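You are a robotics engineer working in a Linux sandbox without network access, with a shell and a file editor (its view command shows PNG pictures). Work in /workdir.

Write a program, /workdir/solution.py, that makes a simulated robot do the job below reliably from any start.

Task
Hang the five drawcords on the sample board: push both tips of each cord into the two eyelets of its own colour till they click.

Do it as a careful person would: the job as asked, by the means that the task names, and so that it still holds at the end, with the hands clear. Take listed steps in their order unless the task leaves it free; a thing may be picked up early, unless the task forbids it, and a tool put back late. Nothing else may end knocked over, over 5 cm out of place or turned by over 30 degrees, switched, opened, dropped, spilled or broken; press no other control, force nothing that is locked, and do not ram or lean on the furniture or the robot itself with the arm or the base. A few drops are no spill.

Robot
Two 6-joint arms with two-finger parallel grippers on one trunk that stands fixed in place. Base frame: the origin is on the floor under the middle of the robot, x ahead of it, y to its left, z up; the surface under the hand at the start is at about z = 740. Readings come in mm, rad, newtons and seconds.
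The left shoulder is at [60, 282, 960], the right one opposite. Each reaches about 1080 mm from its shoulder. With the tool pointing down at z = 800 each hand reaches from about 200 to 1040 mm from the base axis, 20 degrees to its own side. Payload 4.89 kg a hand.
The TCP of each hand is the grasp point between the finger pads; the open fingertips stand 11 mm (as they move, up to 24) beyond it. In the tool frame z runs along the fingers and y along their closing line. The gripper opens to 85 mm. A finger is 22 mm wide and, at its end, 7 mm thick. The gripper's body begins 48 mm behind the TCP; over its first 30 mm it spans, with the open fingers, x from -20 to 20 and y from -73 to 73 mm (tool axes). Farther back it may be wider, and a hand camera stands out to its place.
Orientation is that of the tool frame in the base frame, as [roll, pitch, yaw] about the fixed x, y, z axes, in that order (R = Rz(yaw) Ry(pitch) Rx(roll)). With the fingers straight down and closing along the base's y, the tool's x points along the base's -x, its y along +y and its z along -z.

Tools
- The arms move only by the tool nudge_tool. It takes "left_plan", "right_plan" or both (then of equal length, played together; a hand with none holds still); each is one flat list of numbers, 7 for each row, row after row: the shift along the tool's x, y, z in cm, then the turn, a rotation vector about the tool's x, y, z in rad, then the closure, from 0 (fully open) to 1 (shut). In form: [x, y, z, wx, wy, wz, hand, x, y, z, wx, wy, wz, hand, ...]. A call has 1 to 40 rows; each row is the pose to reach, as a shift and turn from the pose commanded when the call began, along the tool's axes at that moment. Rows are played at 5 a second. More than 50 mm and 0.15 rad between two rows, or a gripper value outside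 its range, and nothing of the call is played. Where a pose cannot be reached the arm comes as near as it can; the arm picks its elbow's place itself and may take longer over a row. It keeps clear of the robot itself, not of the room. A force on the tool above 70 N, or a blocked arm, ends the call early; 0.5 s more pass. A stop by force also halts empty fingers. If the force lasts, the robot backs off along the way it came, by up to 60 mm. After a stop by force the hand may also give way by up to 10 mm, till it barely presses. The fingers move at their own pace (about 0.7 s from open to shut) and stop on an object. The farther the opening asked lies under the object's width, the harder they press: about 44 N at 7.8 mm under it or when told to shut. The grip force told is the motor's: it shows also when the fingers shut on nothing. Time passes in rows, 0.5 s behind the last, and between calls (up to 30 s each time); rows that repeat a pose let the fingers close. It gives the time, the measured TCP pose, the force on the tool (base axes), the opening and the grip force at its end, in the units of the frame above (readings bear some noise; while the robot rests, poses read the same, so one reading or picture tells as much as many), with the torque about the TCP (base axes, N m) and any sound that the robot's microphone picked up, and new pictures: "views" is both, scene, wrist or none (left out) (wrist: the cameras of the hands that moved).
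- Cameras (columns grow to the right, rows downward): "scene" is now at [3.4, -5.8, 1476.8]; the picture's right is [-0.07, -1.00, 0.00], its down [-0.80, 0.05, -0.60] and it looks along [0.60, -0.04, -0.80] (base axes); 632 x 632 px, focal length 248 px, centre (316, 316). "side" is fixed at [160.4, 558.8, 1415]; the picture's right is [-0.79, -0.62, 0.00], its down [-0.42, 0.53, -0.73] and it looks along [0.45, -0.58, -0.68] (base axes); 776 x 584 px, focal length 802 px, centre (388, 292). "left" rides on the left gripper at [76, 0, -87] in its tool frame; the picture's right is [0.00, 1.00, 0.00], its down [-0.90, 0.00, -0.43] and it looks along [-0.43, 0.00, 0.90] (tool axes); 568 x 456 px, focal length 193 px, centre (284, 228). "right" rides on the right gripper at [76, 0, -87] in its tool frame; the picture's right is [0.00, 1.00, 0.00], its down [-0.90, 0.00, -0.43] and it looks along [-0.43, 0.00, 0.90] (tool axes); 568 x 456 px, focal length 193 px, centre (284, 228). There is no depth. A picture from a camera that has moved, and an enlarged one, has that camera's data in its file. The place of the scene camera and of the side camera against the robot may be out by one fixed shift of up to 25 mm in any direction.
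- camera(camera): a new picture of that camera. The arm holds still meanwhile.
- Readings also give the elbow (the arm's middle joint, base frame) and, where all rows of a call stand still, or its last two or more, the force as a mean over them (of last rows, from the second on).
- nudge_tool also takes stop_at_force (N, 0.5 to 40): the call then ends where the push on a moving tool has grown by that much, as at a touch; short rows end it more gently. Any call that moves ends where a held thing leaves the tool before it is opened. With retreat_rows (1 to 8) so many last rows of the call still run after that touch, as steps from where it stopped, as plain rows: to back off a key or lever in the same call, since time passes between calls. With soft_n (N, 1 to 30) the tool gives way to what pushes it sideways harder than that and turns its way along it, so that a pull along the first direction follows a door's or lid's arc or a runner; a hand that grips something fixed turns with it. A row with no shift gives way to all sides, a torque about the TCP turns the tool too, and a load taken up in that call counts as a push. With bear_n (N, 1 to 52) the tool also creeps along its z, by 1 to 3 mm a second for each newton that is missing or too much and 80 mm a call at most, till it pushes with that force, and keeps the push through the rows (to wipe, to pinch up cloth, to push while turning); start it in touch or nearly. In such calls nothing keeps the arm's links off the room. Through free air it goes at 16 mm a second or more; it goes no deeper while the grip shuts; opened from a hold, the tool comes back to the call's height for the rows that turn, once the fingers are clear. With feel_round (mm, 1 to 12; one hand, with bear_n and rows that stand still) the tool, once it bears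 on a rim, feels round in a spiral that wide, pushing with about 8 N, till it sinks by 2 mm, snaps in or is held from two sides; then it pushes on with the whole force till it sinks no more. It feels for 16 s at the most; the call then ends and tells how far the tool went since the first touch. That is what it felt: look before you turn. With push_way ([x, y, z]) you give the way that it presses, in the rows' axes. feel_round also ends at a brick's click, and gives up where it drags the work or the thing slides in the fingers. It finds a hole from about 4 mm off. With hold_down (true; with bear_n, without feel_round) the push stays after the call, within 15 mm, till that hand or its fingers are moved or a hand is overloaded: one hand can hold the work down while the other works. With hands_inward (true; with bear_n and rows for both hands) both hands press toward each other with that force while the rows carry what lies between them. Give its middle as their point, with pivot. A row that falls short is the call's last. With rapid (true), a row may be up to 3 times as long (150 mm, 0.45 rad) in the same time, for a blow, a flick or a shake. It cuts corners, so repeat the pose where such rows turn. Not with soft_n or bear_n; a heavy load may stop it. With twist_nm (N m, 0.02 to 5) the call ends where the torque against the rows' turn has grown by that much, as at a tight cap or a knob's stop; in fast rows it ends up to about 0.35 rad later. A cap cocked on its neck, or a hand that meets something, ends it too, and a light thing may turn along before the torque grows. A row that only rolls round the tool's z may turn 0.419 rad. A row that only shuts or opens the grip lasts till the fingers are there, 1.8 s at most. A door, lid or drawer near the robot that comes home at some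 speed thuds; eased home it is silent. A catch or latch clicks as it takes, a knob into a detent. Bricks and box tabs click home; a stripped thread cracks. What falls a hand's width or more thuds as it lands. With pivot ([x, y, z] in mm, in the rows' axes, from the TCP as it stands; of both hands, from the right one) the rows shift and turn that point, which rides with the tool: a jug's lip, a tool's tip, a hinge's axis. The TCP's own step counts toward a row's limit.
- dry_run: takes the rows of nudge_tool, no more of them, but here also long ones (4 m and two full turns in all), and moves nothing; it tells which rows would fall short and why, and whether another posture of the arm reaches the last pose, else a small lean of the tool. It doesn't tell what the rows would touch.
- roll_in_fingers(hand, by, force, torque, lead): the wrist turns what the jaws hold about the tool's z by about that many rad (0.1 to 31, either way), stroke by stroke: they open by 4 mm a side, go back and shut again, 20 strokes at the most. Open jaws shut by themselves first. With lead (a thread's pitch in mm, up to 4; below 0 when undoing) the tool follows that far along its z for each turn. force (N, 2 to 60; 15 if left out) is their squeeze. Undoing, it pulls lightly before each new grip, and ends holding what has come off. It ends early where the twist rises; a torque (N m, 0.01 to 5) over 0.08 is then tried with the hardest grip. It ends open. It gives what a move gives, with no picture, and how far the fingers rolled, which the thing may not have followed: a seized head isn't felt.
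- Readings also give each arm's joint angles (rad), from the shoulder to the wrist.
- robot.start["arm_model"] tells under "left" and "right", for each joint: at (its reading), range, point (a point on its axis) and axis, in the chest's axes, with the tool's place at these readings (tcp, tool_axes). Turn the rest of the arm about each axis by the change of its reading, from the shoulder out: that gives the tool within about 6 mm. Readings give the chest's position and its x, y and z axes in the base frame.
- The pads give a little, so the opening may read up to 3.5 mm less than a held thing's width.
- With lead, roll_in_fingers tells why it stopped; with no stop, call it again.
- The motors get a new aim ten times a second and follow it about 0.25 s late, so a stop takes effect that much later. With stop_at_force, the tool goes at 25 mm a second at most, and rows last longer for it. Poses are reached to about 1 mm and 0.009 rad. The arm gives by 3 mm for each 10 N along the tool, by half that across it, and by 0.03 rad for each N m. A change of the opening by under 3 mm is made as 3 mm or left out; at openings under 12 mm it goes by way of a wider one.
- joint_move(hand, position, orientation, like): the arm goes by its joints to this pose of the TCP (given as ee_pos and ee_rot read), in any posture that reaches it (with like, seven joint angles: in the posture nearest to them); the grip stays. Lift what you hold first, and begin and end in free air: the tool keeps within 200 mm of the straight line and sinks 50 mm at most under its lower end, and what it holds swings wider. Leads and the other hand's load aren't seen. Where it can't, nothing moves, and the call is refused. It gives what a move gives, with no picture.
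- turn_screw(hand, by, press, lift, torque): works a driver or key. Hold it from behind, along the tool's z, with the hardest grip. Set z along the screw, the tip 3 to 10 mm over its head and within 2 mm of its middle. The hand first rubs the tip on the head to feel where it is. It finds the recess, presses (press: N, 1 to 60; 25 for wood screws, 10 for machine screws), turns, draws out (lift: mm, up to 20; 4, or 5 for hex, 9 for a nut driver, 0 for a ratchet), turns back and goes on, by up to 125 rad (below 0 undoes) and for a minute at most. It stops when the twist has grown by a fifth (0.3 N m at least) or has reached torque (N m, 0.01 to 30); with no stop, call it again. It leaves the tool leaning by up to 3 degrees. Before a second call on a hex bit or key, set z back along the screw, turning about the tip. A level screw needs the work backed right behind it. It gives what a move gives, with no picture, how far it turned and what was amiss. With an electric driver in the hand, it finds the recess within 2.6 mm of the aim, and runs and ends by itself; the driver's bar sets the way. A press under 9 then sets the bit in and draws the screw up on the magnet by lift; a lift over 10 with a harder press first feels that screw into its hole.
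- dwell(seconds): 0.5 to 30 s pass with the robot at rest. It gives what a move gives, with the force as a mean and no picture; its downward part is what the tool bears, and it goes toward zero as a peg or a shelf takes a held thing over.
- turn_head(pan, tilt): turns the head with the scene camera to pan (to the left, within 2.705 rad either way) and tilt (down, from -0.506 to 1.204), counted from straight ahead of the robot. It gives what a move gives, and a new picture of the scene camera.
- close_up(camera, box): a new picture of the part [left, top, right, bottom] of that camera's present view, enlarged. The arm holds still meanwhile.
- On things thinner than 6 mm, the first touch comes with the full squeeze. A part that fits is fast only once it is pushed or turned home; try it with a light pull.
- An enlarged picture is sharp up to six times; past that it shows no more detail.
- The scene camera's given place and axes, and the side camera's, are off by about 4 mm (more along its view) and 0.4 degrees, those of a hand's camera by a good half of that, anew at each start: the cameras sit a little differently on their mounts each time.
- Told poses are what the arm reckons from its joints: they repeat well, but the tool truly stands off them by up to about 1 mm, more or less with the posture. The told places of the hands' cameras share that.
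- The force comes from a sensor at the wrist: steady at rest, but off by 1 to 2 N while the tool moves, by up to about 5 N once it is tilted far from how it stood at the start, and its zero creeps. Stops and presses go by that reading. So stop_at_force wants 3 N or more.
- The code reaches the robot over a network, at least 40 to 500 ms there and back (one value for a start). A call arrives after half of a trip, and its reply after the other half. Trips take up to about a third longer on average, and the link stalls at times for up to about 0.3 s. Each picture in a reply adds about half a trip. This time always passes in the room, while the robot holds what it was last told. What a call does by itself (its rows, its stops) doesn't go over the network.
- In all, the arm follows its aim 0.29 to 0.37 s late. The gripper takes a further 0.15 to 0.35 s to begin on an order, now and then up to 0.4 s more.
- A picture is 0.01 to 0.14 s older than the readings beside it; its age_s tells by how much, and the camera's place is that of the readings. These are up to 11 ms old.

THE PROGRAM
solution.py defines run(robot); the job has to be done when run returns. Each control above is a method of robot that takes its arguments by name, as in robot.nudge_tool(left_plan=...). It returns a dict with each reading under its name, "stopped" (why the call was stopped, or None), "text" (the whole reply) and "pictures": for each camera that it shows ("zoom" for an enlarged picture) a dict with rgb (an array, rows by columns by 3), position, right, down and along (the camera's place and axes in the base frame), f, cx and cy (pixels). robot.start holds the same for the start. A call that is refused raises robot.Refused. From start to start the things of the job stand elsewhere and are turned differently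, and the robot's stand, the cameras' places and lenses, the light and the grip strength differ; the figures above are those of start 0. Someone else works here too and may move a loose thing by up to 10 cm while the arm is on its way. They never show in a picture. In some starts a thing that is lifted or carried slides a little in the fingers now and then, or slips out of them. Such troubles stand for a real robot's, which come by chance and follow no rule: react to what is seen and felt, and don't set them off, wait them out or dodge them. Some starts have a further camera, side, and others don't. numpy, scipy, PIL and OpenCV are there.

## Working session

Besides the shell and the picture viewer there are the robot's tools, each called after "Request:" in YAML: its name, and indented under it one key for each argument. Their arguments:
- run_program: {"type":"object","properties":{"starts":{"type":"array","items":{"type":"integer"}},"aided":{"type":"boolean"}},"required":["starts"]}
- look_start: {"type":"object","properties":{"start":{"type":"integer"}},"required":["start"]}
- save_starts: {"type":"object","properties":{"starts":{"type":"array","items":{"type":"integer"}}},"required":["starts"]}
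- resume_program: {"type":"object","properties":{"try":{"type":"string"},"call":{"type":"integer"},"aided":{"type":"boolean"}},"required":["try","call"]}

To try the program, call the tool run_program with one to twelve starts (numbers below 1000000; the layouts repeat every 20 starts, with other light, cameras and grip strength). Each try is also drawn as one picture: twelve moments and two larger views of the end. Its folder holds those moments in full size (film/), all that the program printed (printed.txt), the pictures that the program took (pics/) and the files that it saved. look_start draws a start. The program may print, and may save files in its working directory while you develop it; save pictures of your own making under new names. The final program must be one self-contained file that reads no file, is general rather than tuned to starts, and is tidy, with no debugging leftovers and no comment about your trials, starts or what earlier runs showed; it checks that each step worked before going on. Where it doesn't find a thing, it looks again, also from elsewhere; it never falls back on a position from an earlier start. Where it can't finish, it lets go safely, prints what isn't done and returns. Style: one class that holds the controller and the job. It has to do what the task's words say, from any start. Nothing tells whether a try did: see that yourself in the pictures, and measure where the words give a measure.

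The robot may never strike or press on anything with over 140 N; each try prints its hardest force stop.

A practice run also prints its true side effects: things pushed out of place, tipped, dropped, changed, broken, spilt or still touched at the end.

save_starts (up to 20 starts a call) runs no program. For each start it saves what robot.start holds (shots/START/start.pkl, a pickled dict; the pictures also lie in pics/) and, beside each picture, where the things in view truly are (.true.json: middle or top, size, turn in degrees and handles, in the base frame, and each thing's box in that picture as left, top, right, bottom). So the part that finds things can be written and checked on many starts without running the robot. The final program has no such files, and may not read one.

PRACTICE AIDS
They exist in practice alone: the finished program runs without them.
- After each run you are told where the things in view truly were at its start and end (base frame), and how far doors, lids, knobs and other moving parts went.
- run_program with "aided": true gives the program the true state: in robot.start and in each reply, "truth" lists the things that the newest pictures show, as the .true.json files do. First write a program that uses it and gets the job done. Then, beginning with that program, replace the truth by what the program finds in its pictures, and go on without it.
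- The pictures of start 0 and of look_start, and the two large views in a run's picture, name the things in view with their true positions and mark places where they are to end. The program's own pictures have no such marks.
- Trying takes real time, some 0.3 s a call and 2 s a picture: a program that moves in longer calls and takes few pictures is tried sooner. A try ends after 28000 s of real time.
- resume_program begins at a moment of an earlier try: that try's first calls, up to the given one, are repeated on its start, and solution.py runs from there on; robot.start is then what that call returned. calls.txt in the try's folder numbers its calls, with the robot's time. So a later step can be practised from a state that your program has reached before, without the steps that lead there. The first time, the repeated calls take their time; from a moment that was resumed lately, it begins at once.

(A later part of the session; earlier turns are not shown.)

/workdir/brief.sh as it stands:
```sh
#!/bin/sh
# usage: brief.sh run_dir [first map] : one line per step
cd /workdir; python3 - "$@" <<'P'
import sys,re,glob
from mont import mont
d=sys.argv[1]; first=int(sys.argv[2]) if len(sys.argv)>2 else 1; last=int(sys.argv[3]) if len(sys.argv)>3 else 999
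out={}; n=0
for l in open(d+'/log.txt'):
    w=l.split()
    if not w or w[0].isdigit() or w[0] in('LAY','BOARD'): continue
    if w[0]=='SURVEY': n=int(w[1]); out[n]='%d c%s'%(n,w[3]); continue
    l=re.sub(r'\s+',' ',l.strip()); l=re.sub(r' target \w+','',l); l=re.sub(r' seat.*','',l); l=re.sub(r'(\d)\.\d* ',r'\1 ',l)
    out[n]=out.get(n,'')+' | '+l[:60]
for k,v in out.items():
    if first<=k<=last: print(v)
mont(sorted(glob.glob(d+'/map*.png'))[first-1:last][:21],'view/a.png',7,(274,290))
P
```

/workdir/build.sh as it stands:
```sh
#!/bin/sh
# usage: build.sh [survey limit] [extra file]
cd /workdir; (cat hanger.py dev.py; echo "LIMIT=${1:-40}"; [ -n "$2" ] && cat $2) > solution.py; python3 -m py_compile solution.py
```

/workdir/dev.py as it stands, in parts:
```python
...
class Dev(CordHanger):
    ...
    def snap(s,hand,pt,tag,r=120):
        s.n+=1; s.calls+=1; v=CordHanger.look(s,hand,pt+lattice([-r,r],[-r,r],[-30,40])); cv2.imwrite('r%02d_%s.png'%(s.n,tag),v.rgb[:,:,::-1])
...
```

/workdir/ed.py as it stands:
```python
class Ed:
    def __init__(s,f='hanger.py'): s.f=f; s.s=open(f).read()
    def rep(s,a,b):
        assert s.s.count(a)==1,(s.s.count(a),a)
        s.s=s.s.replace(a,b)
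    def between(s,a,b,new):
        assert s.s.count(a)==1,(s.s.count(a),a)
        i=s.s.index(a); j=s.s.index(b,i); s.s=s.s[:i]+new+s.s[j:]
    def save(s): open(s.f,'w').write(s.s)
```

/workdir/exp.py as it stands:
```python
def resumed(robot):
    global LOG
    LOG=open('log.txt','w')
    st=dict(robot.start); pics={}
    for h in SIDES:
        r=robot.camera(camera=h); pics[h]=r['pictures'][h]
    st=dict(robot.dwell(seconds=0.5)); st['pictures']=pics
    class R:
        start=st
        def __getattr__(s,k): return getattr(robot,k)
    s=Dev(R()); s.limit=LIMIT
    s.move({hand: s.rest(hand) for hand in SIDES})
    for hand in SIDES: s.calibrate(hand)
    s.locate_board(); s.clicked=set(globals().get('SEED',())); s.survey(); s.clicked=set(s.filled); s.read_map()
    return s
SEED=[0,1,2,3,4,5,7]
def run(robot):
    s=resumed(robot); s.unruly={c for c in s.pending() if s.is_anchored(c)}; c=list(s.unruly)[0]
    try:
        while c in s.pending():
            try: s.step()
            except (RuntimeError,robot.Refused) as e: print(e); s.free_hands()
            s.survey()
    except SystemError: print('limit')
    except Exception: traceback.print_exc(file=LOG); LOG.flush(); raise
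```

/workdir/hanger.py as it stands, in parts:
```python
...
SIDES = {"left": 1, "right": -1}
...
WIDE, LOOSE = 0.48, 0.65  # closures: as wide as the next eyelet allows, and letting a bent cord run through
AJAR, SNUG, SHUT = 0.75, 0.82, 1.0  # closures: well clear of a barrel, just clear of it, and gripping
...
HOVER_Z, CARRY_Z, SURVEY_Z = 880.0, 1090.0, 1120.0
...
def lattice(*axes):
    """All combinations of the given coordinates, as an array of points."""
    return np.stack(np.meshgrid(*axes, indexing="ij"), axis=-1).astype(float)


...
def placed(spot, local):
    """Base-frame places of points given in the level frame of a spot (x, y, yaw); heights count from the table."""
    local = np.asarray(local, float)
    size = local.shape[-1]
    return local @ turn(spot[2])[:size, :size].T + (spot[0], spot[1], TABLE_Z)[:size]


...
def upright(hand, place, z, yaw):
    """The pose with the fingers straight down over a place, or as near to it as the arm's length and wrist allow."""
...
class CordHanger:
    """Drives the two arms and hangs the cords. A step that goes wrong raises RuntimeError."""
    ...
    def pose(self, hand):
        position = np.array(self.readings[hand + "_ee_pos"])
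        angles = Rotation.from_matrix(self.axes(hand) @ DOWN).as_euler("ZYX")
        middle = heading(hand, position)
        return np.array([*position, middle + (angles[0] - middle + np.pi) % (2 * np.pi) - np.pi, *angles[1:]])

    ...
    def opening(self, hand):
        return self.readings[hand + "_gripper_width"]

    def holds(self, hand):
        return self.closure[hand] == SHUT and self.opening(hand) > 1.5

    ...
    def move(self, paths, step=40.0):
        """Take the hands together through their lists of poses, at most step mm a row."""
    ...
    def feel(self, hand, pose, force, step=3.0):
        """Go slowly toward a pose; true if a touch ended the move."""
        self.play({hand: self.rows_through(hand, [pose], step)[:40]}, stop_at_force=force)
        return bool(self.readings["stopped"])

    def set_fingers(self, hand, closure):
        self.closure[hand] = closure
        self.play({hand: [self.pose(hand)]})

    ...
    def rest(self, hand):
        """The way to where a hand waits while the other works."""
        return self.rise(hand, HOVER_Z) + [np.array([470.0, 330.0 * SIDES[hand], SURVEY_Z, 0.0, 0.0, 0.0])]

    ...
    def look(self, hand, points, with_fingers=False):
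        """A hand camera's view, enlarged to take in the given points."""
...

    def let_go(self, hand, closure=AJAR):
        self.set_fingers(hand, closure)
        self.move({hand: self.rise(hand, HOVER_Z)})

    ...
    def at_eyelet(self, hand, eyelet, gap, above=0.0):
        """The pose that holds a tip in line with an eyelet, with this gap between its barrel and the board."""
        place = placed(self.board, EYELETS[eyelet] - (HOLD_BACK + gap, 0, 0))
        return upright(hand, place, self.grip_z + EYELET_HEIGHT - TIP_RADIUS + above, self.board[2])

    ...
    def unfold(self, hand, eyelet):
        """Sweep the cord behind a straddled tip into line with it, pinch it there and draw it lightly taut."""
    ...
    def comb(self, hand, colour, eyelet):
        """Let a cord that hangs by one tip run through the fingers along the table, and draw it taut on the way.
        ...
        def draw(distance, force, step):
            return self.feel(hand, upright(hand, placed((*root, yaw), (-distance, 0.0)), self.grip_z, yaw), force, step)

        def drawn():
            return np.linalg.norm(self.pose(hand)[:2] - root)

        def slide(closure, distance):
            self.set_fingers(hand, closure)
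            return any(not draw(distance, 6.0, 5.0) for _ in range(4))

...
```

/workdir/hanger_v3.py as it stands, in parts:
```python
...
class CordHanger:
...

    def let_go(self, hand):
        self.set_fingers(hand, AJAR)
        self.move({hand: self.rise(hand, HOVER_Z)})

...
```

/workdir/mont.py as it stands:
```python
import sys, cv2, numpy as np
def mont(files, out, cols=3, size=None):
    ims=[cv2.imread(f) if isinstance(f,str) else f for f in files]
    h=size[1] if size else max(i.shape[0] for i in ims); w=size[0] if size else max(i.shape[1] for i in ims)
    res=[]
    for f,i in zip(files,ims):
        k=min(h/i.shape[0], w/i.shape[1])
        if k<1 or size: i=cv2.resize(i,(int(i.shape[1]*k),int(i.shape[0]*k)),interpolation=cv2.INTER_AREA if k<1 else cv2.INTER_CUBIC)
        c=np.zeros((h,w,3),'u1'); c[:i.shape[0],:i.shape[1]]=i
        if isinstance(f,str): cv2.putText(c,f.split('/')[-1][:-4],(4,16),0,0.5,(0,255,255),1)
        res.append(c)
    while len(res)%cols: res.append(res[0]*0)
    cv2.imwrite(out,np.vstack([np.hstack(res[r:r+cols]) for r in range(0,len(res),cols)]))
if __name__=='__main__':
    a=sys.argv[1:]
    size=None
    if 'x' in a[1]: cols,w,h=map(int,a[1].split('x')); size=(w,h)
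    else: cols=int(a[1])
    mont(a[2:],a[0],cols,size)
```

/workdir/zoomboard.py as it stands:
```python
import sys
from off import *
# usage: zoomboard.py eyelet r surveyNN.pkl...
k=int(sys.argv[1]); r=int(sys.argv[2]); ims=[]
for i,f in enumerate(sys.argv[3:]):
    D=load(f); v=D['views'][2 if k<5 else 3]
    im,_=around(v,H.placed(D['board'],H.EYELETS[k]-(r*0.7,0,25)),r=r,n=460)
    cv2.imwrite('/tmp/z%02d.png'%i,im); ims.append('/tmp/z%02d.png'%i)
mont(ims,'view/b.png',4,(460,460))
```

View /workdir/view/b.png

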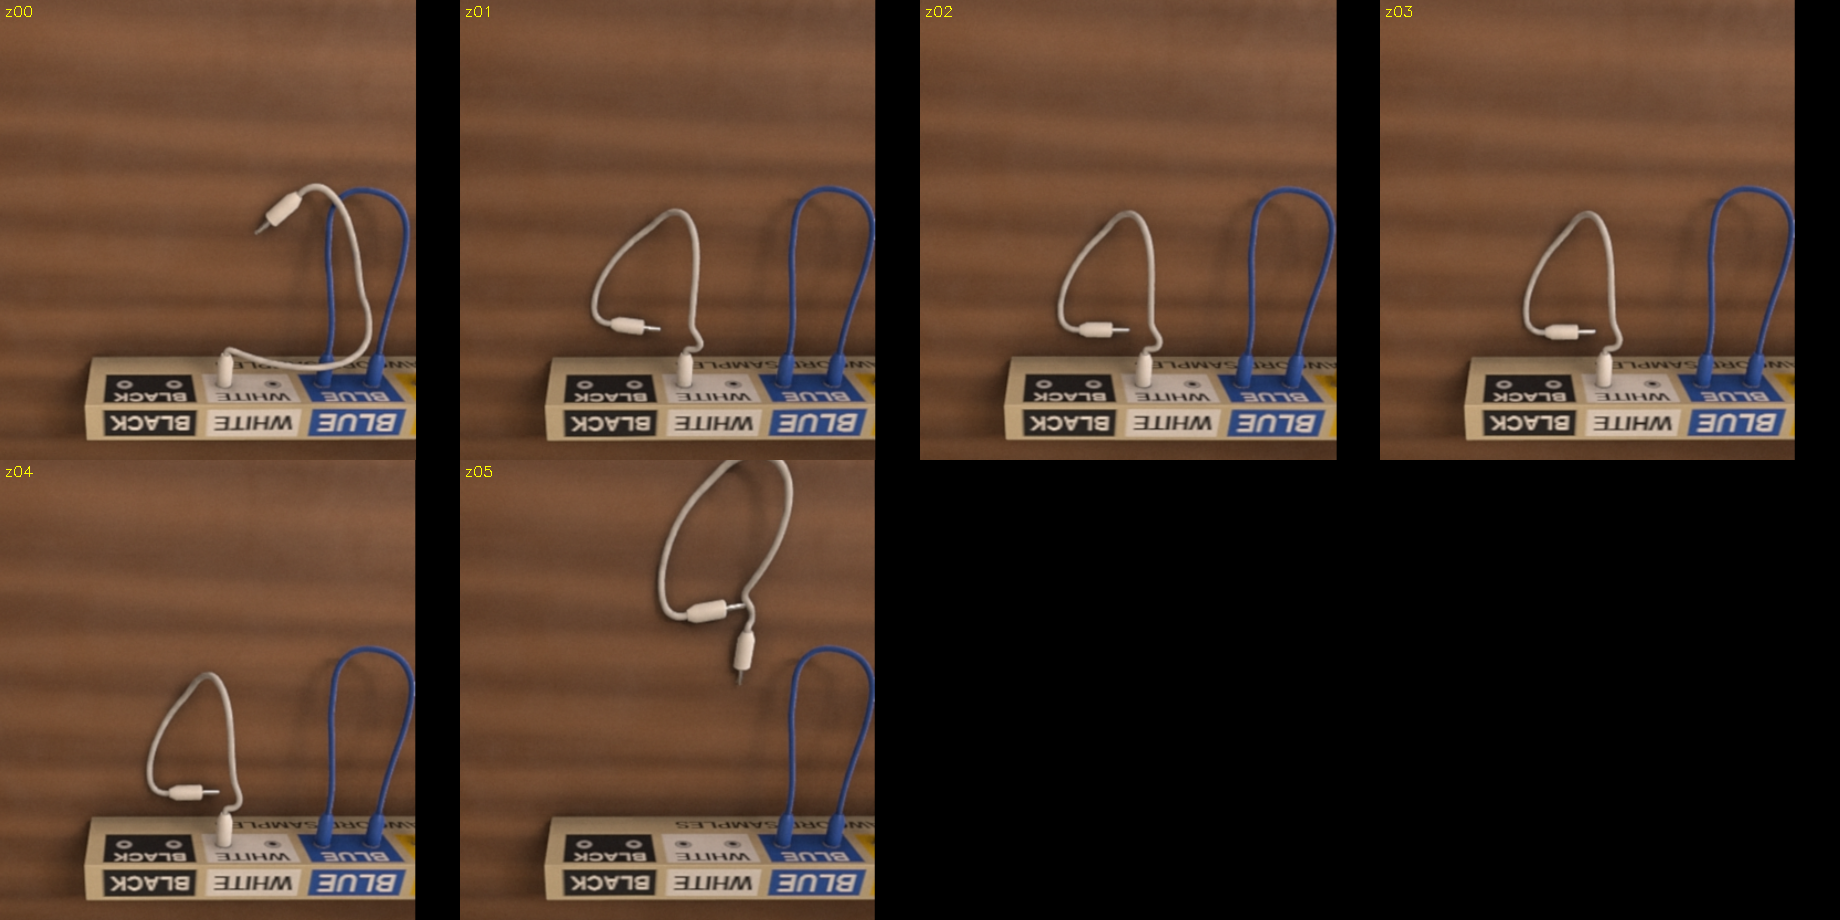

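```bash
cd /workdir && cp hanger.py hanger_v4.py && grep -n "def unfold" -A45 hanger_v3.py
```

```text
891:    def unfold(self, hand, eyelet):
892-        """Sweep the cord behind a straddled tip into line with it, pinch it there and draw it lightly taut."""
893-        self.set_fingers(hand, WIDE)
894-        for gap, above in ((1.0, -12.0), (55.0, -39.0), (85.0, -39.0)):
895-            if self.feel(hand, self.at_eyelet(hand, eyelet, gap, above), 5.0, step=4.0):
896-                return
897-        self.set_fingers(hand, SHUT)
898-        if self.holds(hand) and not self.feel(hand, self.at_eyelet(hand, eyelet, 85.0, -11.0), 5.0, step=5.0):
899-            self.feel(hand, self.at_eyelet(hand, eyelet, 112.0, -11.0), 3.0, step=0.7)
900-
901-    def comb(self, hand, colour, eyelet):
902-        """Let a cord that hangs by one tip run through the fingers along the table, and draw it taut on the way.
903-
904-        This takes out its bends, opens a fold at its free tip and leaves that tip on the open table.
905-        """
906-        root, end = self.comb_line(eyelet)
907-        length, yaw = np.linalg.norm(end - root), np.arctan2(*(root - end)[::-1])
908-
909-        def draw(distance, force, step):
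910-            return self.feel(hand, upright(hand, placed((*root, yaw), (-distance, 0.0)), self.grip_z, yaw), force, step)
911-
912-        def drawn():
913-            return np.linalg.norm(self.pose(hand)[:2] - root)
914-
915-        def slide(closure, distance):
916-            self.set_fingers(hand, closure)
917-            return any(not draw(distance, 4.0, 5.0) for _ in range(4))
918-
919-        self.combs[colour] += 1
920-        self.balks = 0
921-        self.misses.clear()
922-        self.straddle(hand, eyelet)
923-        self.unfold(hand, eyelet)
924-        if self.holds(hand):
925-            draw(drawn() - 12.0, 4.0, 5.0)
926-            slide(LOOSE, 0.57 * length)
927-            self.set_fingers(hand, SHUT)
928-        if self.holds(hand):
929-            draw(drawn() + 30.0, 3.0, 0.8)
930-            slide(SNUG, length)
931-        self.let_go(hand)
932-
933-    def hang_first(self, hand, colour, spot):
934-        """Plug one tip, with the rest of the cord laid out before the board."""
935-        side = 1 if colour in self.unruly or self.bends_right(colour, spot) else -1
936-        eyelet = self.eyelets_of(colour)[0 if side > 0 else 1]
```

```bash
cd /workdir && python3 - <<'P'
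from ed import Ed
e=Ed()
e.between('''    def unfold(self''','''    def comb(self''','''    def unfold(self, hand, eyelet):
        """Sweep the cord behind a straddled tip into line with it, pinch it there and draw it lightly taut.

        False if the sweep was blocked. A cord that arches runs above the pads and is not pinched.
        """
        self.set_fingers(hand, WIDE)
        self.feel(hand, self.at_eyelet(hand, eyelet, 2.0, -12.0), 10.0, step=4.0)
        reached = self.pose(hand)[2] - self.at_eyelet(hand, eyelet, 0.0)[2]
        for gap, above in ((12.0, reached), (55.0, -39.0), (85.0, -39.0)):
            if self.feel(hand, self.at_eyelet(hand, eyelet, gap, above), 12.0, step=4.0):
                return False
        self.set_fingers(hand, SHUT)
        if self.holds(hand) and not self.feel(hand, self.at_eyelet(hand, eyelet, 85.0, -11.0), 5.0, step=5.0):
            self.feel(hand, self.at_eyelet(hand, eyelet, 112.0, -11.0), 3.0, step=0.7)
        return True

''')
e.rep('''        self.unfold(hand, eyelet)
        if self.holds(hand):
            draw(drawn() - 12.0, 4.0, 5.0)
''','''        if self.unfold(hand, eyelet):
            draw(drawn() - 12.0, 4.0, 5.0)
''')
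e.rep('''            self.unfold(hand, eyelet)
        self.let_go(hand)
''','''            self.unfold(hand, eyelet)
        self.let_go(hand, WIDE if colour in self.unruly else AJAR)
''')
e.save()
P
./build.sh 6 exp.py
```

```text
(no output)
```

Request:
resume_program:
  try: "runs/037_start55"
  call: 307
  aided: true

```text
start 55: the program crashed; ended at 666 s after 73 calls; force stops 1, the hardest at 104 N; side effects: none; picture: runs/049_start55/film.png
truly, at the start (base frame, mm): red drawcord middle [489.0, 52.0, 743.0]; red cord tip middle [571.0, 86.0, 746.0], turned -81.0 degrees; red cord tip middle [577.0, 45.0, 746.0], turned -81.0 degrees; yellow drawcord middle [497.0, 161.0, 743.0]; yellow cord tip middle [568.0, 214.0, 746.0], turned -67.0 degrees; yellow cord tip middle [585.0, 175.0, 746.0], turned -67.0 degrees; blue drawcord middle [501.0, -95.0, 743.0]; blue cord tip middle [588.0, -73.0, 746.0], turned -90.0 degrees; blue cord tip middle [588.0, -115.0, 746.0], turned -90.0 degrees; white drawcord middle [929.0, -96.0, 761.0]; white cord tip middle [962.0, -68.0, 746.0], turned 34.0 degrees; white cord tip middle [969.0, -43.0, 747.0], turned 33.0 degrees; black drawcord middle [540.0, -207.0, 743.0]; black cord tip middle [628.0, -218.0, 746.0], turned -111.0 degrees; black cord tip middle [613.0, -258.0, 746.0], turned -111.0 degrees; large lock spring middle [500.0, 290.0, 763.0], turned -90.0 degrees
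truly, at the end (base frame, mm): red drawcord middle [598.0, 153.0, 780.0]; red cord tip middle [684.0, 172.0, 792.0], turned -90.0 degrees; red cord tip middle [684.0, 132.0, 792.0], turned -90.0 degrees; yellow drawcord middle [599.0, 72.0, 778.0]; yellow cord tip middle [683.0, 92.0, 792.0], turned -90.0 degrees; yellow cord tip middle [684.0, 52.0, 792.0], turned -90.0 degrees; blue drawcord middle [599.0, -6.0, 780.0]; blue cord tip middle [684.0, 12.0, 792.0], turned -90.0 degrees; blue cord tip middle [684.0, -28.0, 792.0], turned -90.0 degrees; white drawcord middle [620.0, -101.0, 845.0]; white cord tip middle [683.0, -68.0, 793.0], turned 82.0 degrees; white cord tip middle [683.0, -108.0, 793.0], turned -86.0 degrees; black drawcord middle [320.0, 85.0, 743.0]; black cord tip middle [383.0, 1.0, 746.0], turned -165.0 degrees; black cord tip middle [247.0, 6.0, 746.0], turned 159.0 degrees; large lock spring middle [500.0, 290.0, 763.0], turned -90.0 degrees
Traceback (most recent call last):
  File "solution.py", line 1213, in run
    s.survey()
    ~~~~~~~~^^
  File "solution.py", line 1144, in survey
    s.views=[]; t=time.process_time(); super().survey()
                                       ~~~~~~~~~~~~~~^^
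  File "solution.py", line 578, in survey
    self.stand_over(-140.0, -0.25)
    ~~~~~~~~~~~~~~~^^^^^^^^^^^^^^^
  File "solution.py", line 570, in stand_over
    self.move({hand: self.rise(hand, HOVER_Z) + [
    ~~~~~~~~~^^^^^^^^^^^^^^^^^^^^^^^^^^^^^^^^^^^^
  File "solution.py", line 481, in move
    raise RuntimeError(f"a move was stopped: {self.readings['stopped']}")
RuntimeError: a move was stopped: stopped in row 4 (right hand): the force on the tool passed its limit at 104 N (the readings are from after the stop); the commanded pose is now the measured one
```

```bash
cd /workdir && R=049; ./brief.sh runs/${R}_start55; grep "COMB" -A28 runs/${R}_start55/log.txt | grep -v " l [0-9]* \[" | cut -c1-170 | head -26;  python3 zoomboard.py 7 170 runs/${R}_start55/survey0[1-8].pkl
```

```text
1 c14 | FREE white 7 [-120 34.] -48 | COMB right 7 | UNFOLD False | end [-253 -112.]
2 c41 | FREE white 7 [-272 -86.] -116 | PICK right white [ 425 -182 0 ] tip | SIGHT yaw -118 h 10 tilt -12 | PLUG right 6 True t 11.1 | UNFOLD True | Traceback (most recent call last): | File "solution.py", line 1213, in run | s.survey() | ~~~~~~~~^^ | File "solution.py", line 1144, in survey | s.views=[]; t=time.process_time(); super().survey() | ~~~~~~~~~~~~~~^^ | File "solution.py", line 578, in survey | self.stand_over(-140.0, -0.25) | ~~~~~~~~~~~~~~~^^^^^^^^^^^^^^^ | File "solution.py", line 570, in stand_over | self.move({hand: self.rise(hand, HOVER_Z) + [ | ~~~~~~~~~^^^^^^^^^^^^^^^^^^^^^^^^^^^^^^^^^^^^ | np.array([*placed(self.board, (along, across * side)), SURVE | ^^^^^^^^^^^^^^^^^^^^^^^^^^^^^^^^^^^^^^^^^^^^^^^^^^^^^^^^^^^^ | for hand, side in SIDES.items()}) | ^^^^^^^^^^^^^^^^^^^^^^^^^^^^^^^^^ | File "solution.py", line 481, in move | raise RuntimeError(f"a move was stopped: {self.readings['sto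 | RuntimeError: a move was stopped: stopped in row 4 (right ha
  COMB right 7
    15 561.8 r 9 [ 676.9 -109.8  845.9   -0.     0.    -0. ] err [ 0.38 -0.95 -0.6 ] F [1.0, -0.3, 0.6] w 21.2   
    16 564.9 r 12 [ 676.7  -109.    811.4     0.01    0.     -0.  ] err [ 0.18 -0.15 -0.1 ] F [0.9, -0.7, -0.1] w 21.2 {'stop_at_force': 5.0}  
    17 566.4 r 1 [ 676.7  -109.1   811.5     0.01    0.     -0.  ] err [ 0.  -0.1  0.1] F [0.9, -0.5, 0.1] w 44.4   
    18 567.9 r 4 [ 675.6 -109.1  800.3    0.     0.    -0. ] err [ 0.08 -0.25  0.8 ] F [0.8, -0.1, 0.2] w 44.4 {'stop_at_force': 10.0}  
    19 569.2 r 3 [ 665.4 -108.2  799.9   -0.     0.    -0. ] err [-0.12  0.68 -0.4 ] F [2.2, -1.3, -0.1] w 44.0 {'stop_at_force': 12.0}  
    20 572.5 r 13 [ 622.5  -109.4   772.2     0.01    0.     -0.  ] err [-0.02 -0.38 -0.3 ] F [1.0, 0.1, 0.2] w 44.4 {'stop_at_force': 12.0}  
    21 574.8 r 8 [ 592.1  -109.4   772.3     0.01    0.     -0.  ] err [-0.42 -0.28 -0.2 ] F [1.2, -0.1, -0.1] w 44.4 {'stop_at_force': 12.0}  
    22 576.5 r 1 [ 592.2  -109.5   772.5     0.01    0.      0.01] err [ 0.1 -0.1  0.2] F [0.5, 0.1, 0.0] w 0.4   
  UNFOLD False 
    23 578.6 r 7 [ 610.7  -134.9   765.4     0.46    0.     -0.  ] err [ 0.23  0.54 -0.1 ] F [-0.3, 0.2, 0.3] w 0.4 {'stop_at_force': 4.0}  
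    24 580.1 r 1 [ 610.6  -134.9   765.5     0.46    0.      0.  ] err [-0.1  0.   0.1] F [0.2, 0.1, 0.2] w 29.6   
    25 585.8 r 25 [ 502.9  -189.8   765.6     0.46    0.      0.  ] err [-0.14 -0.6   0.1 ] F [0.9, 0.4, 0.0] w 29.1 {'stop_at_force': 6.0}  
    26 587.5 r 1 [ 503.   -189.7   765.6     0.46    0.      0.  ] err [0.1 0.1 0. ] F [0.8, 0.3, 0.0] w 2.0   
    27 593.6 r 38 [ 485.3  -197.3   765.9     0.46    0.      0.  ] err [9.32 5.44 0.4 ] F [3.2, 1.4, 0.2] w 2.0 {'stop_at_force': 3.0}  28 (right hand): the force on the
    28 595.0 r 1 [ 485.2  -197.5   764.9     0.46    0.      0.  ] err [-0.1 -0.2 -1. ] F [0.9, -0.3, -0.1] w 15.2   
    29 598.3 r 24 [ 436.8  -221.9   766.5     0.46   -0.      0.  ] err [54.83 27.89  1.  ] F [3.8, 1.4, 0.5] w 15.2 {'stop_at_force': 6.0}  14 (right hand): the force on
    30 599.7 r 13 [ 433.1  -224.3   766.9     0.47   -0.01   -0.  ] err [51.13 25.49  1.4 ] F [5.2, 2.6, 0.5] w 15.2 {'stop_at_force': 6.0}  4 (right hand): the force on 
    31 601.0 r 12 [ 430.7  -225.7   766.5     0.47   -0.01   -0.  ] err [48.73 24.09  1.  ] F [6.7, 3.4, 1.0] w 15.2 {'stop_at_force': 6.0}  4 (right hand): the force on 
    32 602.3 r 11 [ 429.6  -227.    767.4     0.47   -0.01   -0.01] err [47.63 22.79  1.9 ] F [6.9, 3.7, 1.2] w 15.2 {'stop_at_force': 6.0}  3 (right hand): the force on 
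    33 603.9 r 4 [ 437.5  -222.1   764.2     0.47    0.01    0.  ] err [-5.09 -2.65 -1.3 ] F [2.0, 0.5, -0.2] w 15.2 {'stop_at_force': 6.0}  4 (right hand): the force on 
    34 605.4 r 1 [ 437.6  -221.7   763.4     0.46    0.01    0.  ] err [ 0.1  0.4 -0.8] F [2.2, 0.7, 0.2] w 44.0   
    35 606.9 r 4 [ 438.3  -220.5   880.5     0.46   -0.      0.  ] err [0.7 1.2 0.5] F [7.4, 4.0, -3.2] w 44.0   
  end [-253. -112.]
    36 609.2 r 7 [ 551.6  -179.1  1119.1     0.      0.26   -0.01] err [-0.15  0.15 -0.9 ] F [0.8, -1.0, -0.5] w 44.0   ['heard: thud']
    39 611.1 r 3 [ 551.1 -179.5 1119.6   -0.    -0.1    0. ] err [-0.65 -0.25 -0.4 ] F [0.6, 0.2, -0.2] w 44.0   
```

View /workdir/view/b.png

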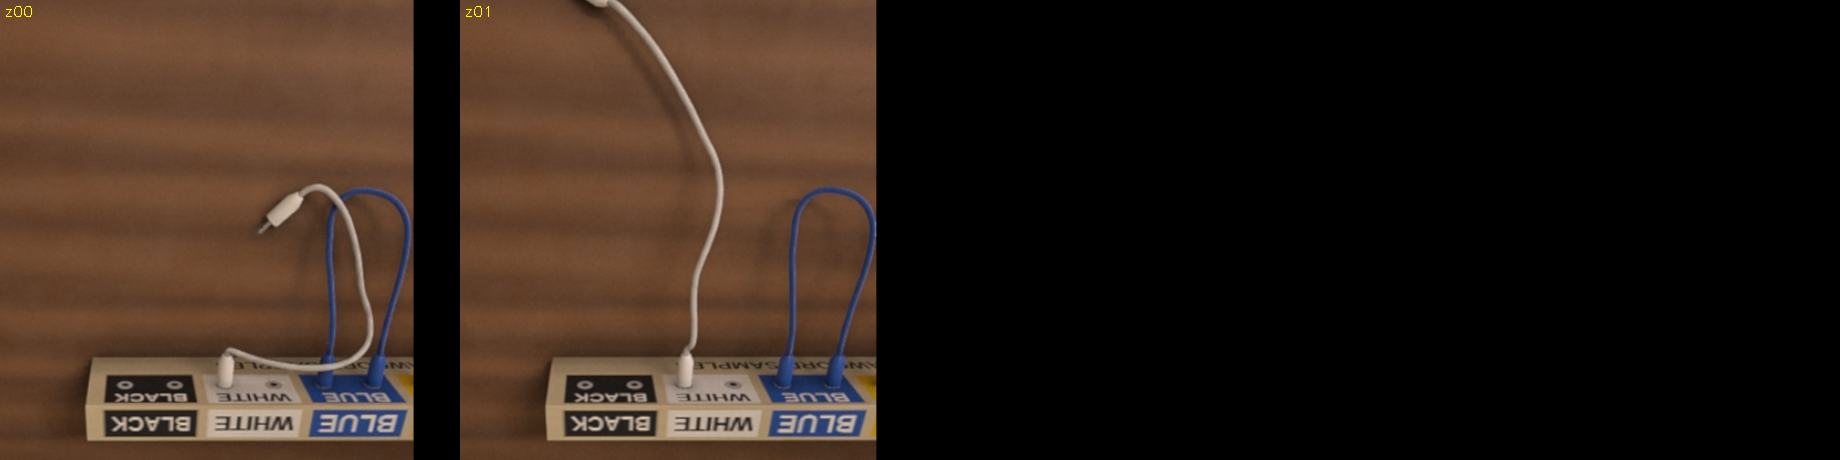

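```bash
cd /workdir && grep "PLUG" -A22 runs/049_start55/log.txt | grep -v " l [0-9]* \[" | cut -c1-190 | head -16; ls runs/049_start55/film runs/049_start55/pics | head -50; tail -15 runs/049_start55/calls.txt | cut -c1-150
```

```text
  PLUG right 6 True t 11.1 seat [-4.09  1.45  1.03 -0.   -0.08 -0.  ]
    60 647.6 r 1 [673.3  -67.4  809.5    0.    -0.08  -0.  ] err [0. 0. 0.] F [0.0, 0.0, -0.2] w 44.4   
    61 649.1 r 4 [672.1 -68.4 798.2   0.   -0.    0. ] err [-3.29  0.45  1.73] F [0.3, 1.7, 3.8] w 44.0 {'stop_at_force': 10.0}  
    62 650.2 r 2 [666.6 -68.1 797.3   0.   -0.    0. ] err [ 1.21  0.78 -0.9 ] F [3.7, 3.2, 0.7] w 44.0 {'stop_at_force': 12.0}  
    63 653.8 r 14 [622.3  -69.7  769.1    0.01   0.01  -0.  ] err [-0.09 -0.68 -0.37] F [2.6, -0.1, 0.8] w 44.0 {'stop_at_force': 12.0}  
    64 656.1 r 8 [592.6 -70.  770.1   0.   -0.   -0. ] err [ 0.21 -0.88  0.63] F [4.1, 0.5, 0.3] w 44.0 {'stop_at_force': 12.0}  
    65 657.8 r 1 [591.6  -70.1  769.4    0.01  -0.    -0.  ] err [-1.  -0.1 -0.7] F [1.5, -0.5, 0.2] w 3.2   
    66 659.7 r 6 [593.4  -69.1  797.    -0.     0.     0.01] err [ 1.01  0.02 -0.47] F [3.3, 0.2, -2.6] w 3.2 {'stop_at_force': 5.0}  
    67 661.4 r 40 [593.5  -69.5  797.1   -0.     0.     0.01] err [27.42 -0.3  -0.36] F [3.2, 0.1, -2.0] w 3.2 {'stop_at_force': 3.0}  6 (right hand): the force on the tool changed by as muc
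  UNFOLD True 
    68 662.9 r 1 [592.6  -68.3  797.3   -0.     0.     0.01] err [-0.9  1.2  0.2] F [1.2, -0.2, -0.5] w 44.4   
    69 664.2 r 3 [593.5 -68.1 879.8   0.   -0.    0. ] err [ 0.9  0.2 -0.2] F [3.1, -0.3, -3.1] w 44.4   
    70 666.5 r 7 [596.   -94.6  915.4    0.02   0.02   0.05] err [  44.25   84.65 -204.6 ] F [12.5, 3.4, -16.4] w 39.2   4 (right hand): the force on the tool passed its limit  ['stops so fa
Traceback (most recent call last):
  File "solution.py", line 1213, in run
    s.survey()
runs/049_start55/film:
00_543s.png
01_543s.png
02_573s.png
03_573s.png
04_573s.png
05_604s.png
06_604s.png
07_636s.png
08_636s.png
09_636s.png
10_666s.png
11_666s.png

runs/049_start55/pics:
355_left.json
355_left.png
356_right.json
356_right.png
359_zoom.json
359_zoom.png
360_zoom.json
360_zoom.png
363_zoom.json
363_zoom.png
365_zoom.json
365_zoom.png
367_zoom.json
367_zoom.png
368_zoom.json
368_zoom.png
370_zoom.json
370_zoom.png
371_zoom.json
371_zoom.png
396_zoom.json
396_zoom.png
397_zoom.json
397_zoom.png
399_zoom.json
399_zoom.png
400_zoom.json
400_zoom.png
402_zoom.json
402_zoom.png
404_zoom.json
404_zoom.png
406_zoom.json
406_zoom.png
366 638.4 s nudge_tool
367 642.2 s nudge_tool
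368 643.4 s nudge_tool
369 645.9 s nudge_tool
370 647.6 s nudge_tool
371 649.1 s nudge_tool
372 650.2 s nudge_tool
373 653.8 s nudge_tool
374 656.1 s nudge_tool
375 657.8 s nudge_tool
376 659.7 s nudge_tool
377 661.4 s nudge_tool
378 662.9 s nudge_tool
379 664.2 s nudge_tool
380 666.5 s nudge_tool
```

```bash
cd /workdir && grep -n "60[3-7]\.[0-9] s" runs/049_start55/calls.txt; cat > exp6.py <<'P'
def bare(robot):
    global LOG
    LOG=open('log.txt','w')
    pics={h:robot.camera(camera=h)['pictures'][h] for h in SIDES}
    st=dict(robot.dwell(seconds=0.5)); st['pictures']=pics
    class R:
        start=st
        def __getattr__(s,k): return getattr(robot,k)
    s=Dev(R()); s.closure={h:1-s.opening(h)/85.3 for h in SIDES}
    return s
def run(robot):
    s=bare(robot); p=s.pose('right')
    s.move({'left':[np.array([p[0]-30,p[1]+260,900.,-1.45,-0.75,0.])]})
    def shots(tag):
        p=s.pose('right')
        s.snap('left',p[:3]-(0,0,0),tag+'L',r=70)
        v=CordHanger.look(s,'right',p[:3]+lattice([-40,40],[-70,70],[-40,70]),with_fingers=True); cv2.imwrite('r%02d_%sR.png'%(s.n,tag),v.rgb[:,:,::-1])
    shots('a')
    s.set_fingers('right',0.0); shots('b')
P
./build.sh 6 exp6.py
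```

```text
343:343 603.9 s nudge_tool
344:344 605.4 s nudge_tool
345:345 606.9 s nudge_tool
```

Request:
resume_program:
  try: "runs/049_start55"
  call: 379
  aided: true

```text
start 55: the program crashed; ended at 670 s after 5 calls; force stops 0; side effects: white drawcord is still touched; picture: runs/050_start55/film.png
truly, at the start (base frame, mm): red drawcord middle [489.0, 52.0, 743.0]; red cord tip middle [571.0, 86.0, 746.0], turned -81.0 degrees; red cord tip middle [577.0, 45.0, 746.0], turned -81.0 degrees; yellow drawcord middle [497.0, 161.0, 743.0]; yellow cord tip middle [568.0, 214.0, 746.0], turned -67.0 degrees; yellow cord tip middle [585.0, 175.0, 746.0], turned -67.0 degrees; blue drawcord middle [501.0, -95.0, 743.0]; blue cord tip middle [588.0, -73.0, 746.0], turned -90.0 degrees; blue cord tip middle [588.0, -115.0, 746.0], turned -90.0 degrees; white drawcord middle [929.0, -96.0, 761.0]; white cord tip middle [962.0, -68.0, 746.0], turned 34.0 degrees; white cord tip middle [969.0, -43.0, 747.0], turned 33.0 degrees; black drawcord middle [540.0, -207.0, 743.0]; black cord tip middle [628.0, -218.0, 746.0], turned -111.0 degrees; black cord tip middle [613.0, -258.0, 746.0], turned -111.0 degrees; large lock spring middle [500.0, 290.0, 763.0], turned -90.0 degrees
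truly, at the end (base frame, mm): red drawcord middle [598.0, 153.0, 780.0]; red cord tip middle [684.0, 172.0, 792.0], turned -90.0 degrees; red cord tip middle [684.0, 132.0, 792.0], turned -90.0 degrees; yellow drawcord middle [599.0, 72.0, 778.0]; yellow cord tip middle [683.0, 92.0, 792.0], turned -90.0 degrees; yellow cord tip middle [684.0, 52.0, 792.0], turned -90.0 degrees; blue drawcord middle [599.0, -6.0, 780.0]; blue cord tip middle [684.0, 12.0, 792.0], turned -90.0 degrees; blue cord tip middle [684.0, -27.0, 792.0], turned -90.0 degrees; white drawcord middle [612.0, -90.0, 833.0]; white cord tip middle [680.0, -68.0, 793.0], turned 84.0 degrees; white cord tip middle [684.0, -108.0, 792.0], turned -87.0 degrees; black drawcord middle [320.0, 85.0, 743.0]; black cord tip middle [383.0, 1.0, 746.0], turned -165.0 degrees; black cord tip middle [247.0, 6.0, 746.0], turned 159.0 degrees; large lock spring middle [500.0, 290.0, 763.0], turned -90.0 degrees
Traceback (most recent call last):
  File "solution.py", line 1208, in run
    shots('a')
    ~~~~~^^^^^
  File "solution.py", line 1206, in shots
    s.snap('left',p[:3]-(0,0,0),tag+'L',r=70)
    ~~~~~~^^^^^^^^^^^^^^^^^^^^^^^^^^^^^^^^^^^
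  File "solution.py", line 1167, in snap
    s.n+=1; s.calls+=1; v=CordHanger.look(s,hand,pt+lattice([-r,r],[-r,r],[-30,40])); cv2.imwrite('r%02d_%s.png'%(s.n,tag),v.rgb[:,:,::-1])
                          ~~~~~~~~~~~~~~~^^^^^^^^^^^^^^^^^^^^^^^^^^^^^^^^^^^^^^^^^^^
  File "solution.py", line 521, in look
    picture = self.robot.close_up(camera=hand, box=box)["pictures"]["zoom"]
              ~~~~~~~~~~~~~~~~~~~^^^^^^^^^^^^^^^^^^^^^^
Refused: the box must be [left, top, right, bottom]
```

```bash
cd /workdir && cat runs/050_start55/log.txt | cut -c1-170; python3 mont.py view/b.png 2x700x560 runs/050_start55/r0*.png
```

```text
    1 670.0 l 14 [561.6  191.4  899.9   -1.45  -0.75  -0.  ] err [-0.4 -0.4 -0.1] F [-0.1, -1.3, 0.3] w 85.2   [ WARN:0@0.009] global loadsave.cpp:275 findDecoder imread_('runs/050_start55/r0*.png'): can't open/read file: check file path/integrity
Traceback (most recent call last):
  File "/workdir/mont.py", line 19, in <module>
    mont(a[2:],a[0],cols,size)
    ~~~~^^^^^^^^^^^^^^^^^^^^^^
  File "/workdir/mont.py", line 7, in mont
    k=min(h/i.shape[0], w/i.shape[1])
            ^^^^^^^
AttributeError: 'NoneType' object has no attribute 'shape'
```

View /workdir/view/b.png

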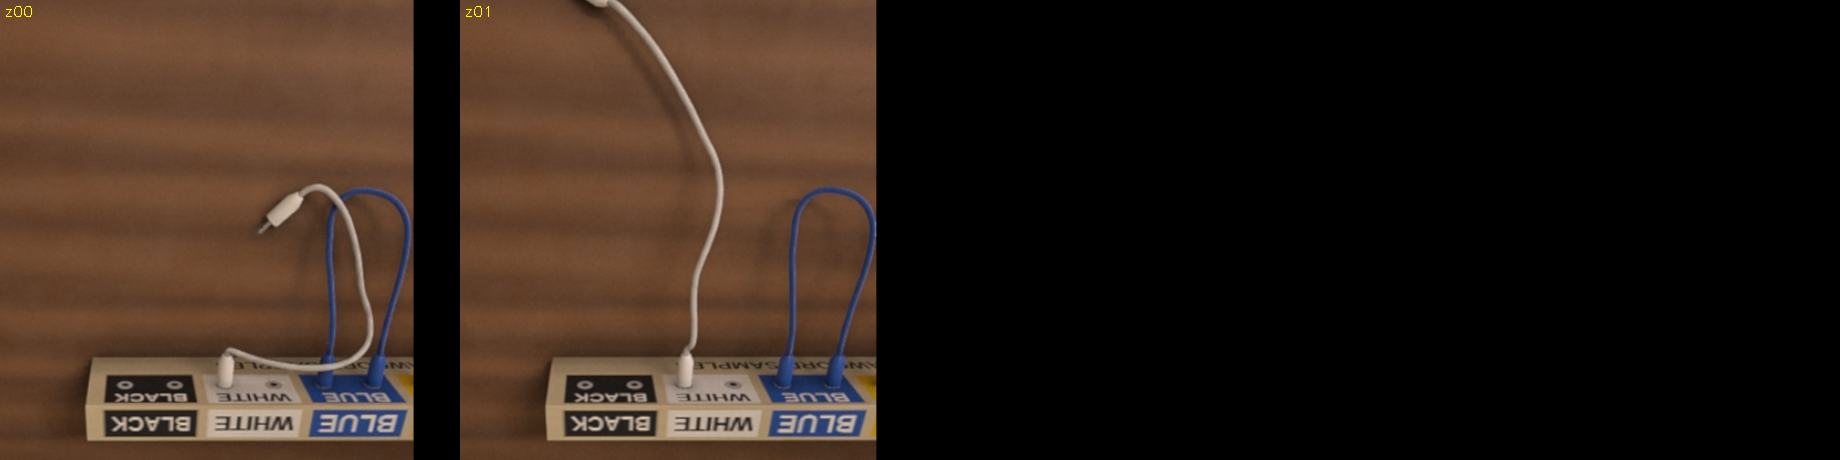

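```bash
cd /workdir && python3 - <<'P'
from ed import Ed
e=Ed('exp6.py')
e.rep("p[1]+260,900.,-1.45,-0.75,0.","p[1]+210,860.,-1.45,-0.55,0.")
e.rep("s.snap('left',p[:3]-(0,0,0),tag+'L',r=70)","s.n+=1; v=CordHanger.look(s,'left',p[:3]+lattice([-70,90],[-30,30],[-90,60]),with_fingers=True); cv2.imwrite('r%02d_%sL.png'%(s.n,tag),v.rgb[:,:,::-1])")
e.save()
P
./build.sh 6 exp6.py
```

```text
(no output)
```

Request:
resume_program:
  try: "runs/049_start55"
  call: 379
  aided: true

```text
start 55: the program ran to its end; ended at 672 s after 9 calls; force stops 0; side effects: white drawcord is still touched; picture: runs/051_start55/film.png
truly, at the start (base frame, mm): red drawcord middle [489.0, 52.0, 743.0]; red cord tip middle [571.0, 86.0, 746.0], turned -81.0 degrees; red cord tip middle [577.0, 45.0, 746.0], turned -81.0 degrees; yellow drawcord middle [497.0, 161.0, 743.0]; yellow cord tip middle [568.0, 214.0, 746.0], turned -67.0 degrees; yellow cord tip middle [585.0, 175.0, 746.0], turned -67.0 degrees; blue drawcord middle [501.0, -95.0, 743.0]; blue cord tip middle [588.0, -73.0, 746.0], turned -90.0 degrees; blue cord tip middle [588.0, -115.0, 746.0], turned -90.0 degrees; white drawcord middle [929.0, -96.0, 761.0]; white cord tip middle [962.0, -68.0, 746.0], turned 34.0 degrees; white cord tip middle [969.0, -43.0, 747.0], turned 33.0 degrees; black drawcord middle [540.0, -207.0, 743.0]; black cord tip middle [628.0, -218.0, 746.0], turned -111.0 degrees; black cord tip middle [613.0, -258.0, 746.0], turned -111.0 degrees; large lock spring middle [500.0, 290.0, 763.0], turned -90.0 degrees
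truly, at the end (base frame, mm): red drawcord middle [598.0, 153.0, 780.0]; red cord tip middle [684.0, 172.0, 792.0], turned -90.0 degrees; red cord tip middle [684.0, 132.0, 792.0], turned -90.0 degrees; yellow drawcord middle [599.0, 72.0, 778.0]; yellow cord tip middle [683.0, 92.0, 792.0], turned -90.0 degrees; yellow cord tip middle [684.0, 52.0, 792.0], turned -90.0 degrees; blue drawcord middle [599.0, -6.0, 780.0]; blue cord tip middle [684.0, 12.0, 792.0], turned -90.0 degrees; blue cord tip middle [684.0, -27.0, 792.0], turned -90.0 degrees; white drawcord middle [616.0, -101.0, 837.0]; white cord tip middle [680.0, -68.0, 793.0], turned 84.0 degrees; white cord tip middle [684.0, -108.0, 793.0], turned -86.0 degrees; black drawcord middle [320.0, 85.0, 743.0]; black cord tip middle [383.0, 1.0, 746.0], turned -165.0 degrees; black cord tip middle [247.0, 6.0, 746.0], turned 159.0 degrees; large lock spring middle [500.0, 290.0, 763.0], turned -90.0 degrees
```

```bash
cd /workdir && cat runs/051_start55/log.txt | cut -c1-170; python3 mont.py view/b.png 2x700x560 runs/051_start55/r0*.png
```

```text
    1 669.8 l 13 [562.   141.3  860.2   -1.45  -0.55   0.  ] err [ 0.  -0.5  0.2] F [-0.2, -0.9, 0.1] w 85.2   
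    2 671.7 r 1 [593.1  -67.9  877.1    0.01  -0.     0.01] err [ 1.   0.3 -2. ] F [8.4, 1.7, -8.4] w 84.0   
```

View /workdir/view/b.png

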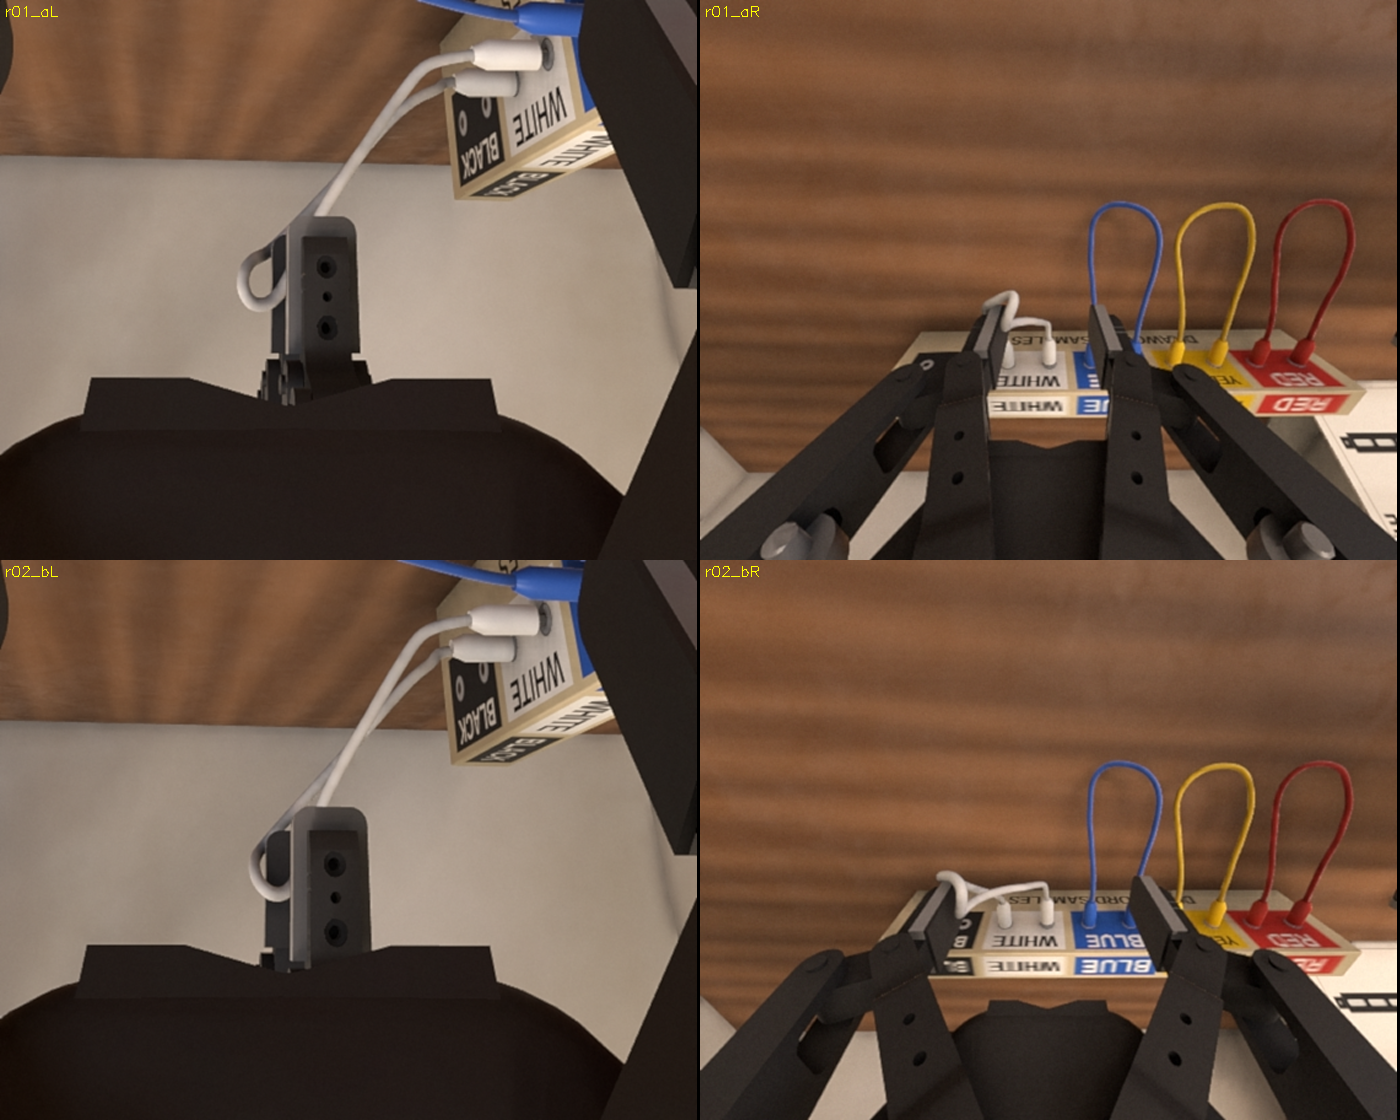

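```bash
cd /workdir && python3 - <<'P'
from ed import Ed
e=Ed()
e.rep('''    def let_go(self, hand, closure=AJAR):
        self.set_fingers(hand, closure)
''','''    def let_go(self, hand):
        self.set_fingers(hand, AJAR)
''')
e.rep('''    def comb(self, hand''','''    def withdraw(self, hand, slack):
        """Take the fingers off a cord that hangs on the board; going toward it first frees one that is hooked."""
        self.set_fingers(hand, WIDE)
        low = self.pose(hand) + (0.0, 0.0, 6.0, 0.0, 0.0, 0.0)
        for distance in (slack, 40.0, 40.0):
            low[:2] = placed(low[[0, 1, 3]], (np.clip(self.gap(hand) - 30.0, 0.0, distance), 0.0))
            self.move({hand: [low]}, step=10.0)
            if not self.feel(hand, upright(hand, low, HOVER_Z + 60.0, low[3]), 4.0, step=5.0):
                return
        raise RuntimeError("the cord is caught on a finger")

    def comb(self, hand''')
e.between('''        if self.unfold(hand, eyelet):
            draw''','''    def hang_first''','''        through = self.unfold(hand, eyelet)
        if through:
            draw(drawn() - 12.0, 4.0, 5.0)
            slide(LOOSE, 0.57 * length)
            self.set_fingers(hand, SHUT)
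            if self.holds(hand):
                draw(drawn() + 30.0, 3.0, 0.8)
            through = slide(SNUG, length)
        self.withdraw(hand, 0.0 if through else 45.0)

''')
e.rep('''            self.unfold(hand, eyelet)
        self.let_go(hand, WIDE if colour in self.unruly else AJAR)
''','''            self.unfold(hand, eyelet)
            self.withdraw(hand, 60.0)
        else:
            self.let_go(hand)
''')
e.save()
e=Ed('exp6.py')
e.between("    shots('a')","    s.set_fingers('right',0.0)","""    s.board=np.array([690.,-7.,0.]); s.withdraw('right',60.)
    shots('a')
    s.move({'left':s.rest('left')})
    s.move({'right':[s.pose('right')+(-60,0,60,0,0,0)]}); shots('b')
    return
""")
e.save()
P
./build.sh 6 exp6.py
```

```text
(no output)
```

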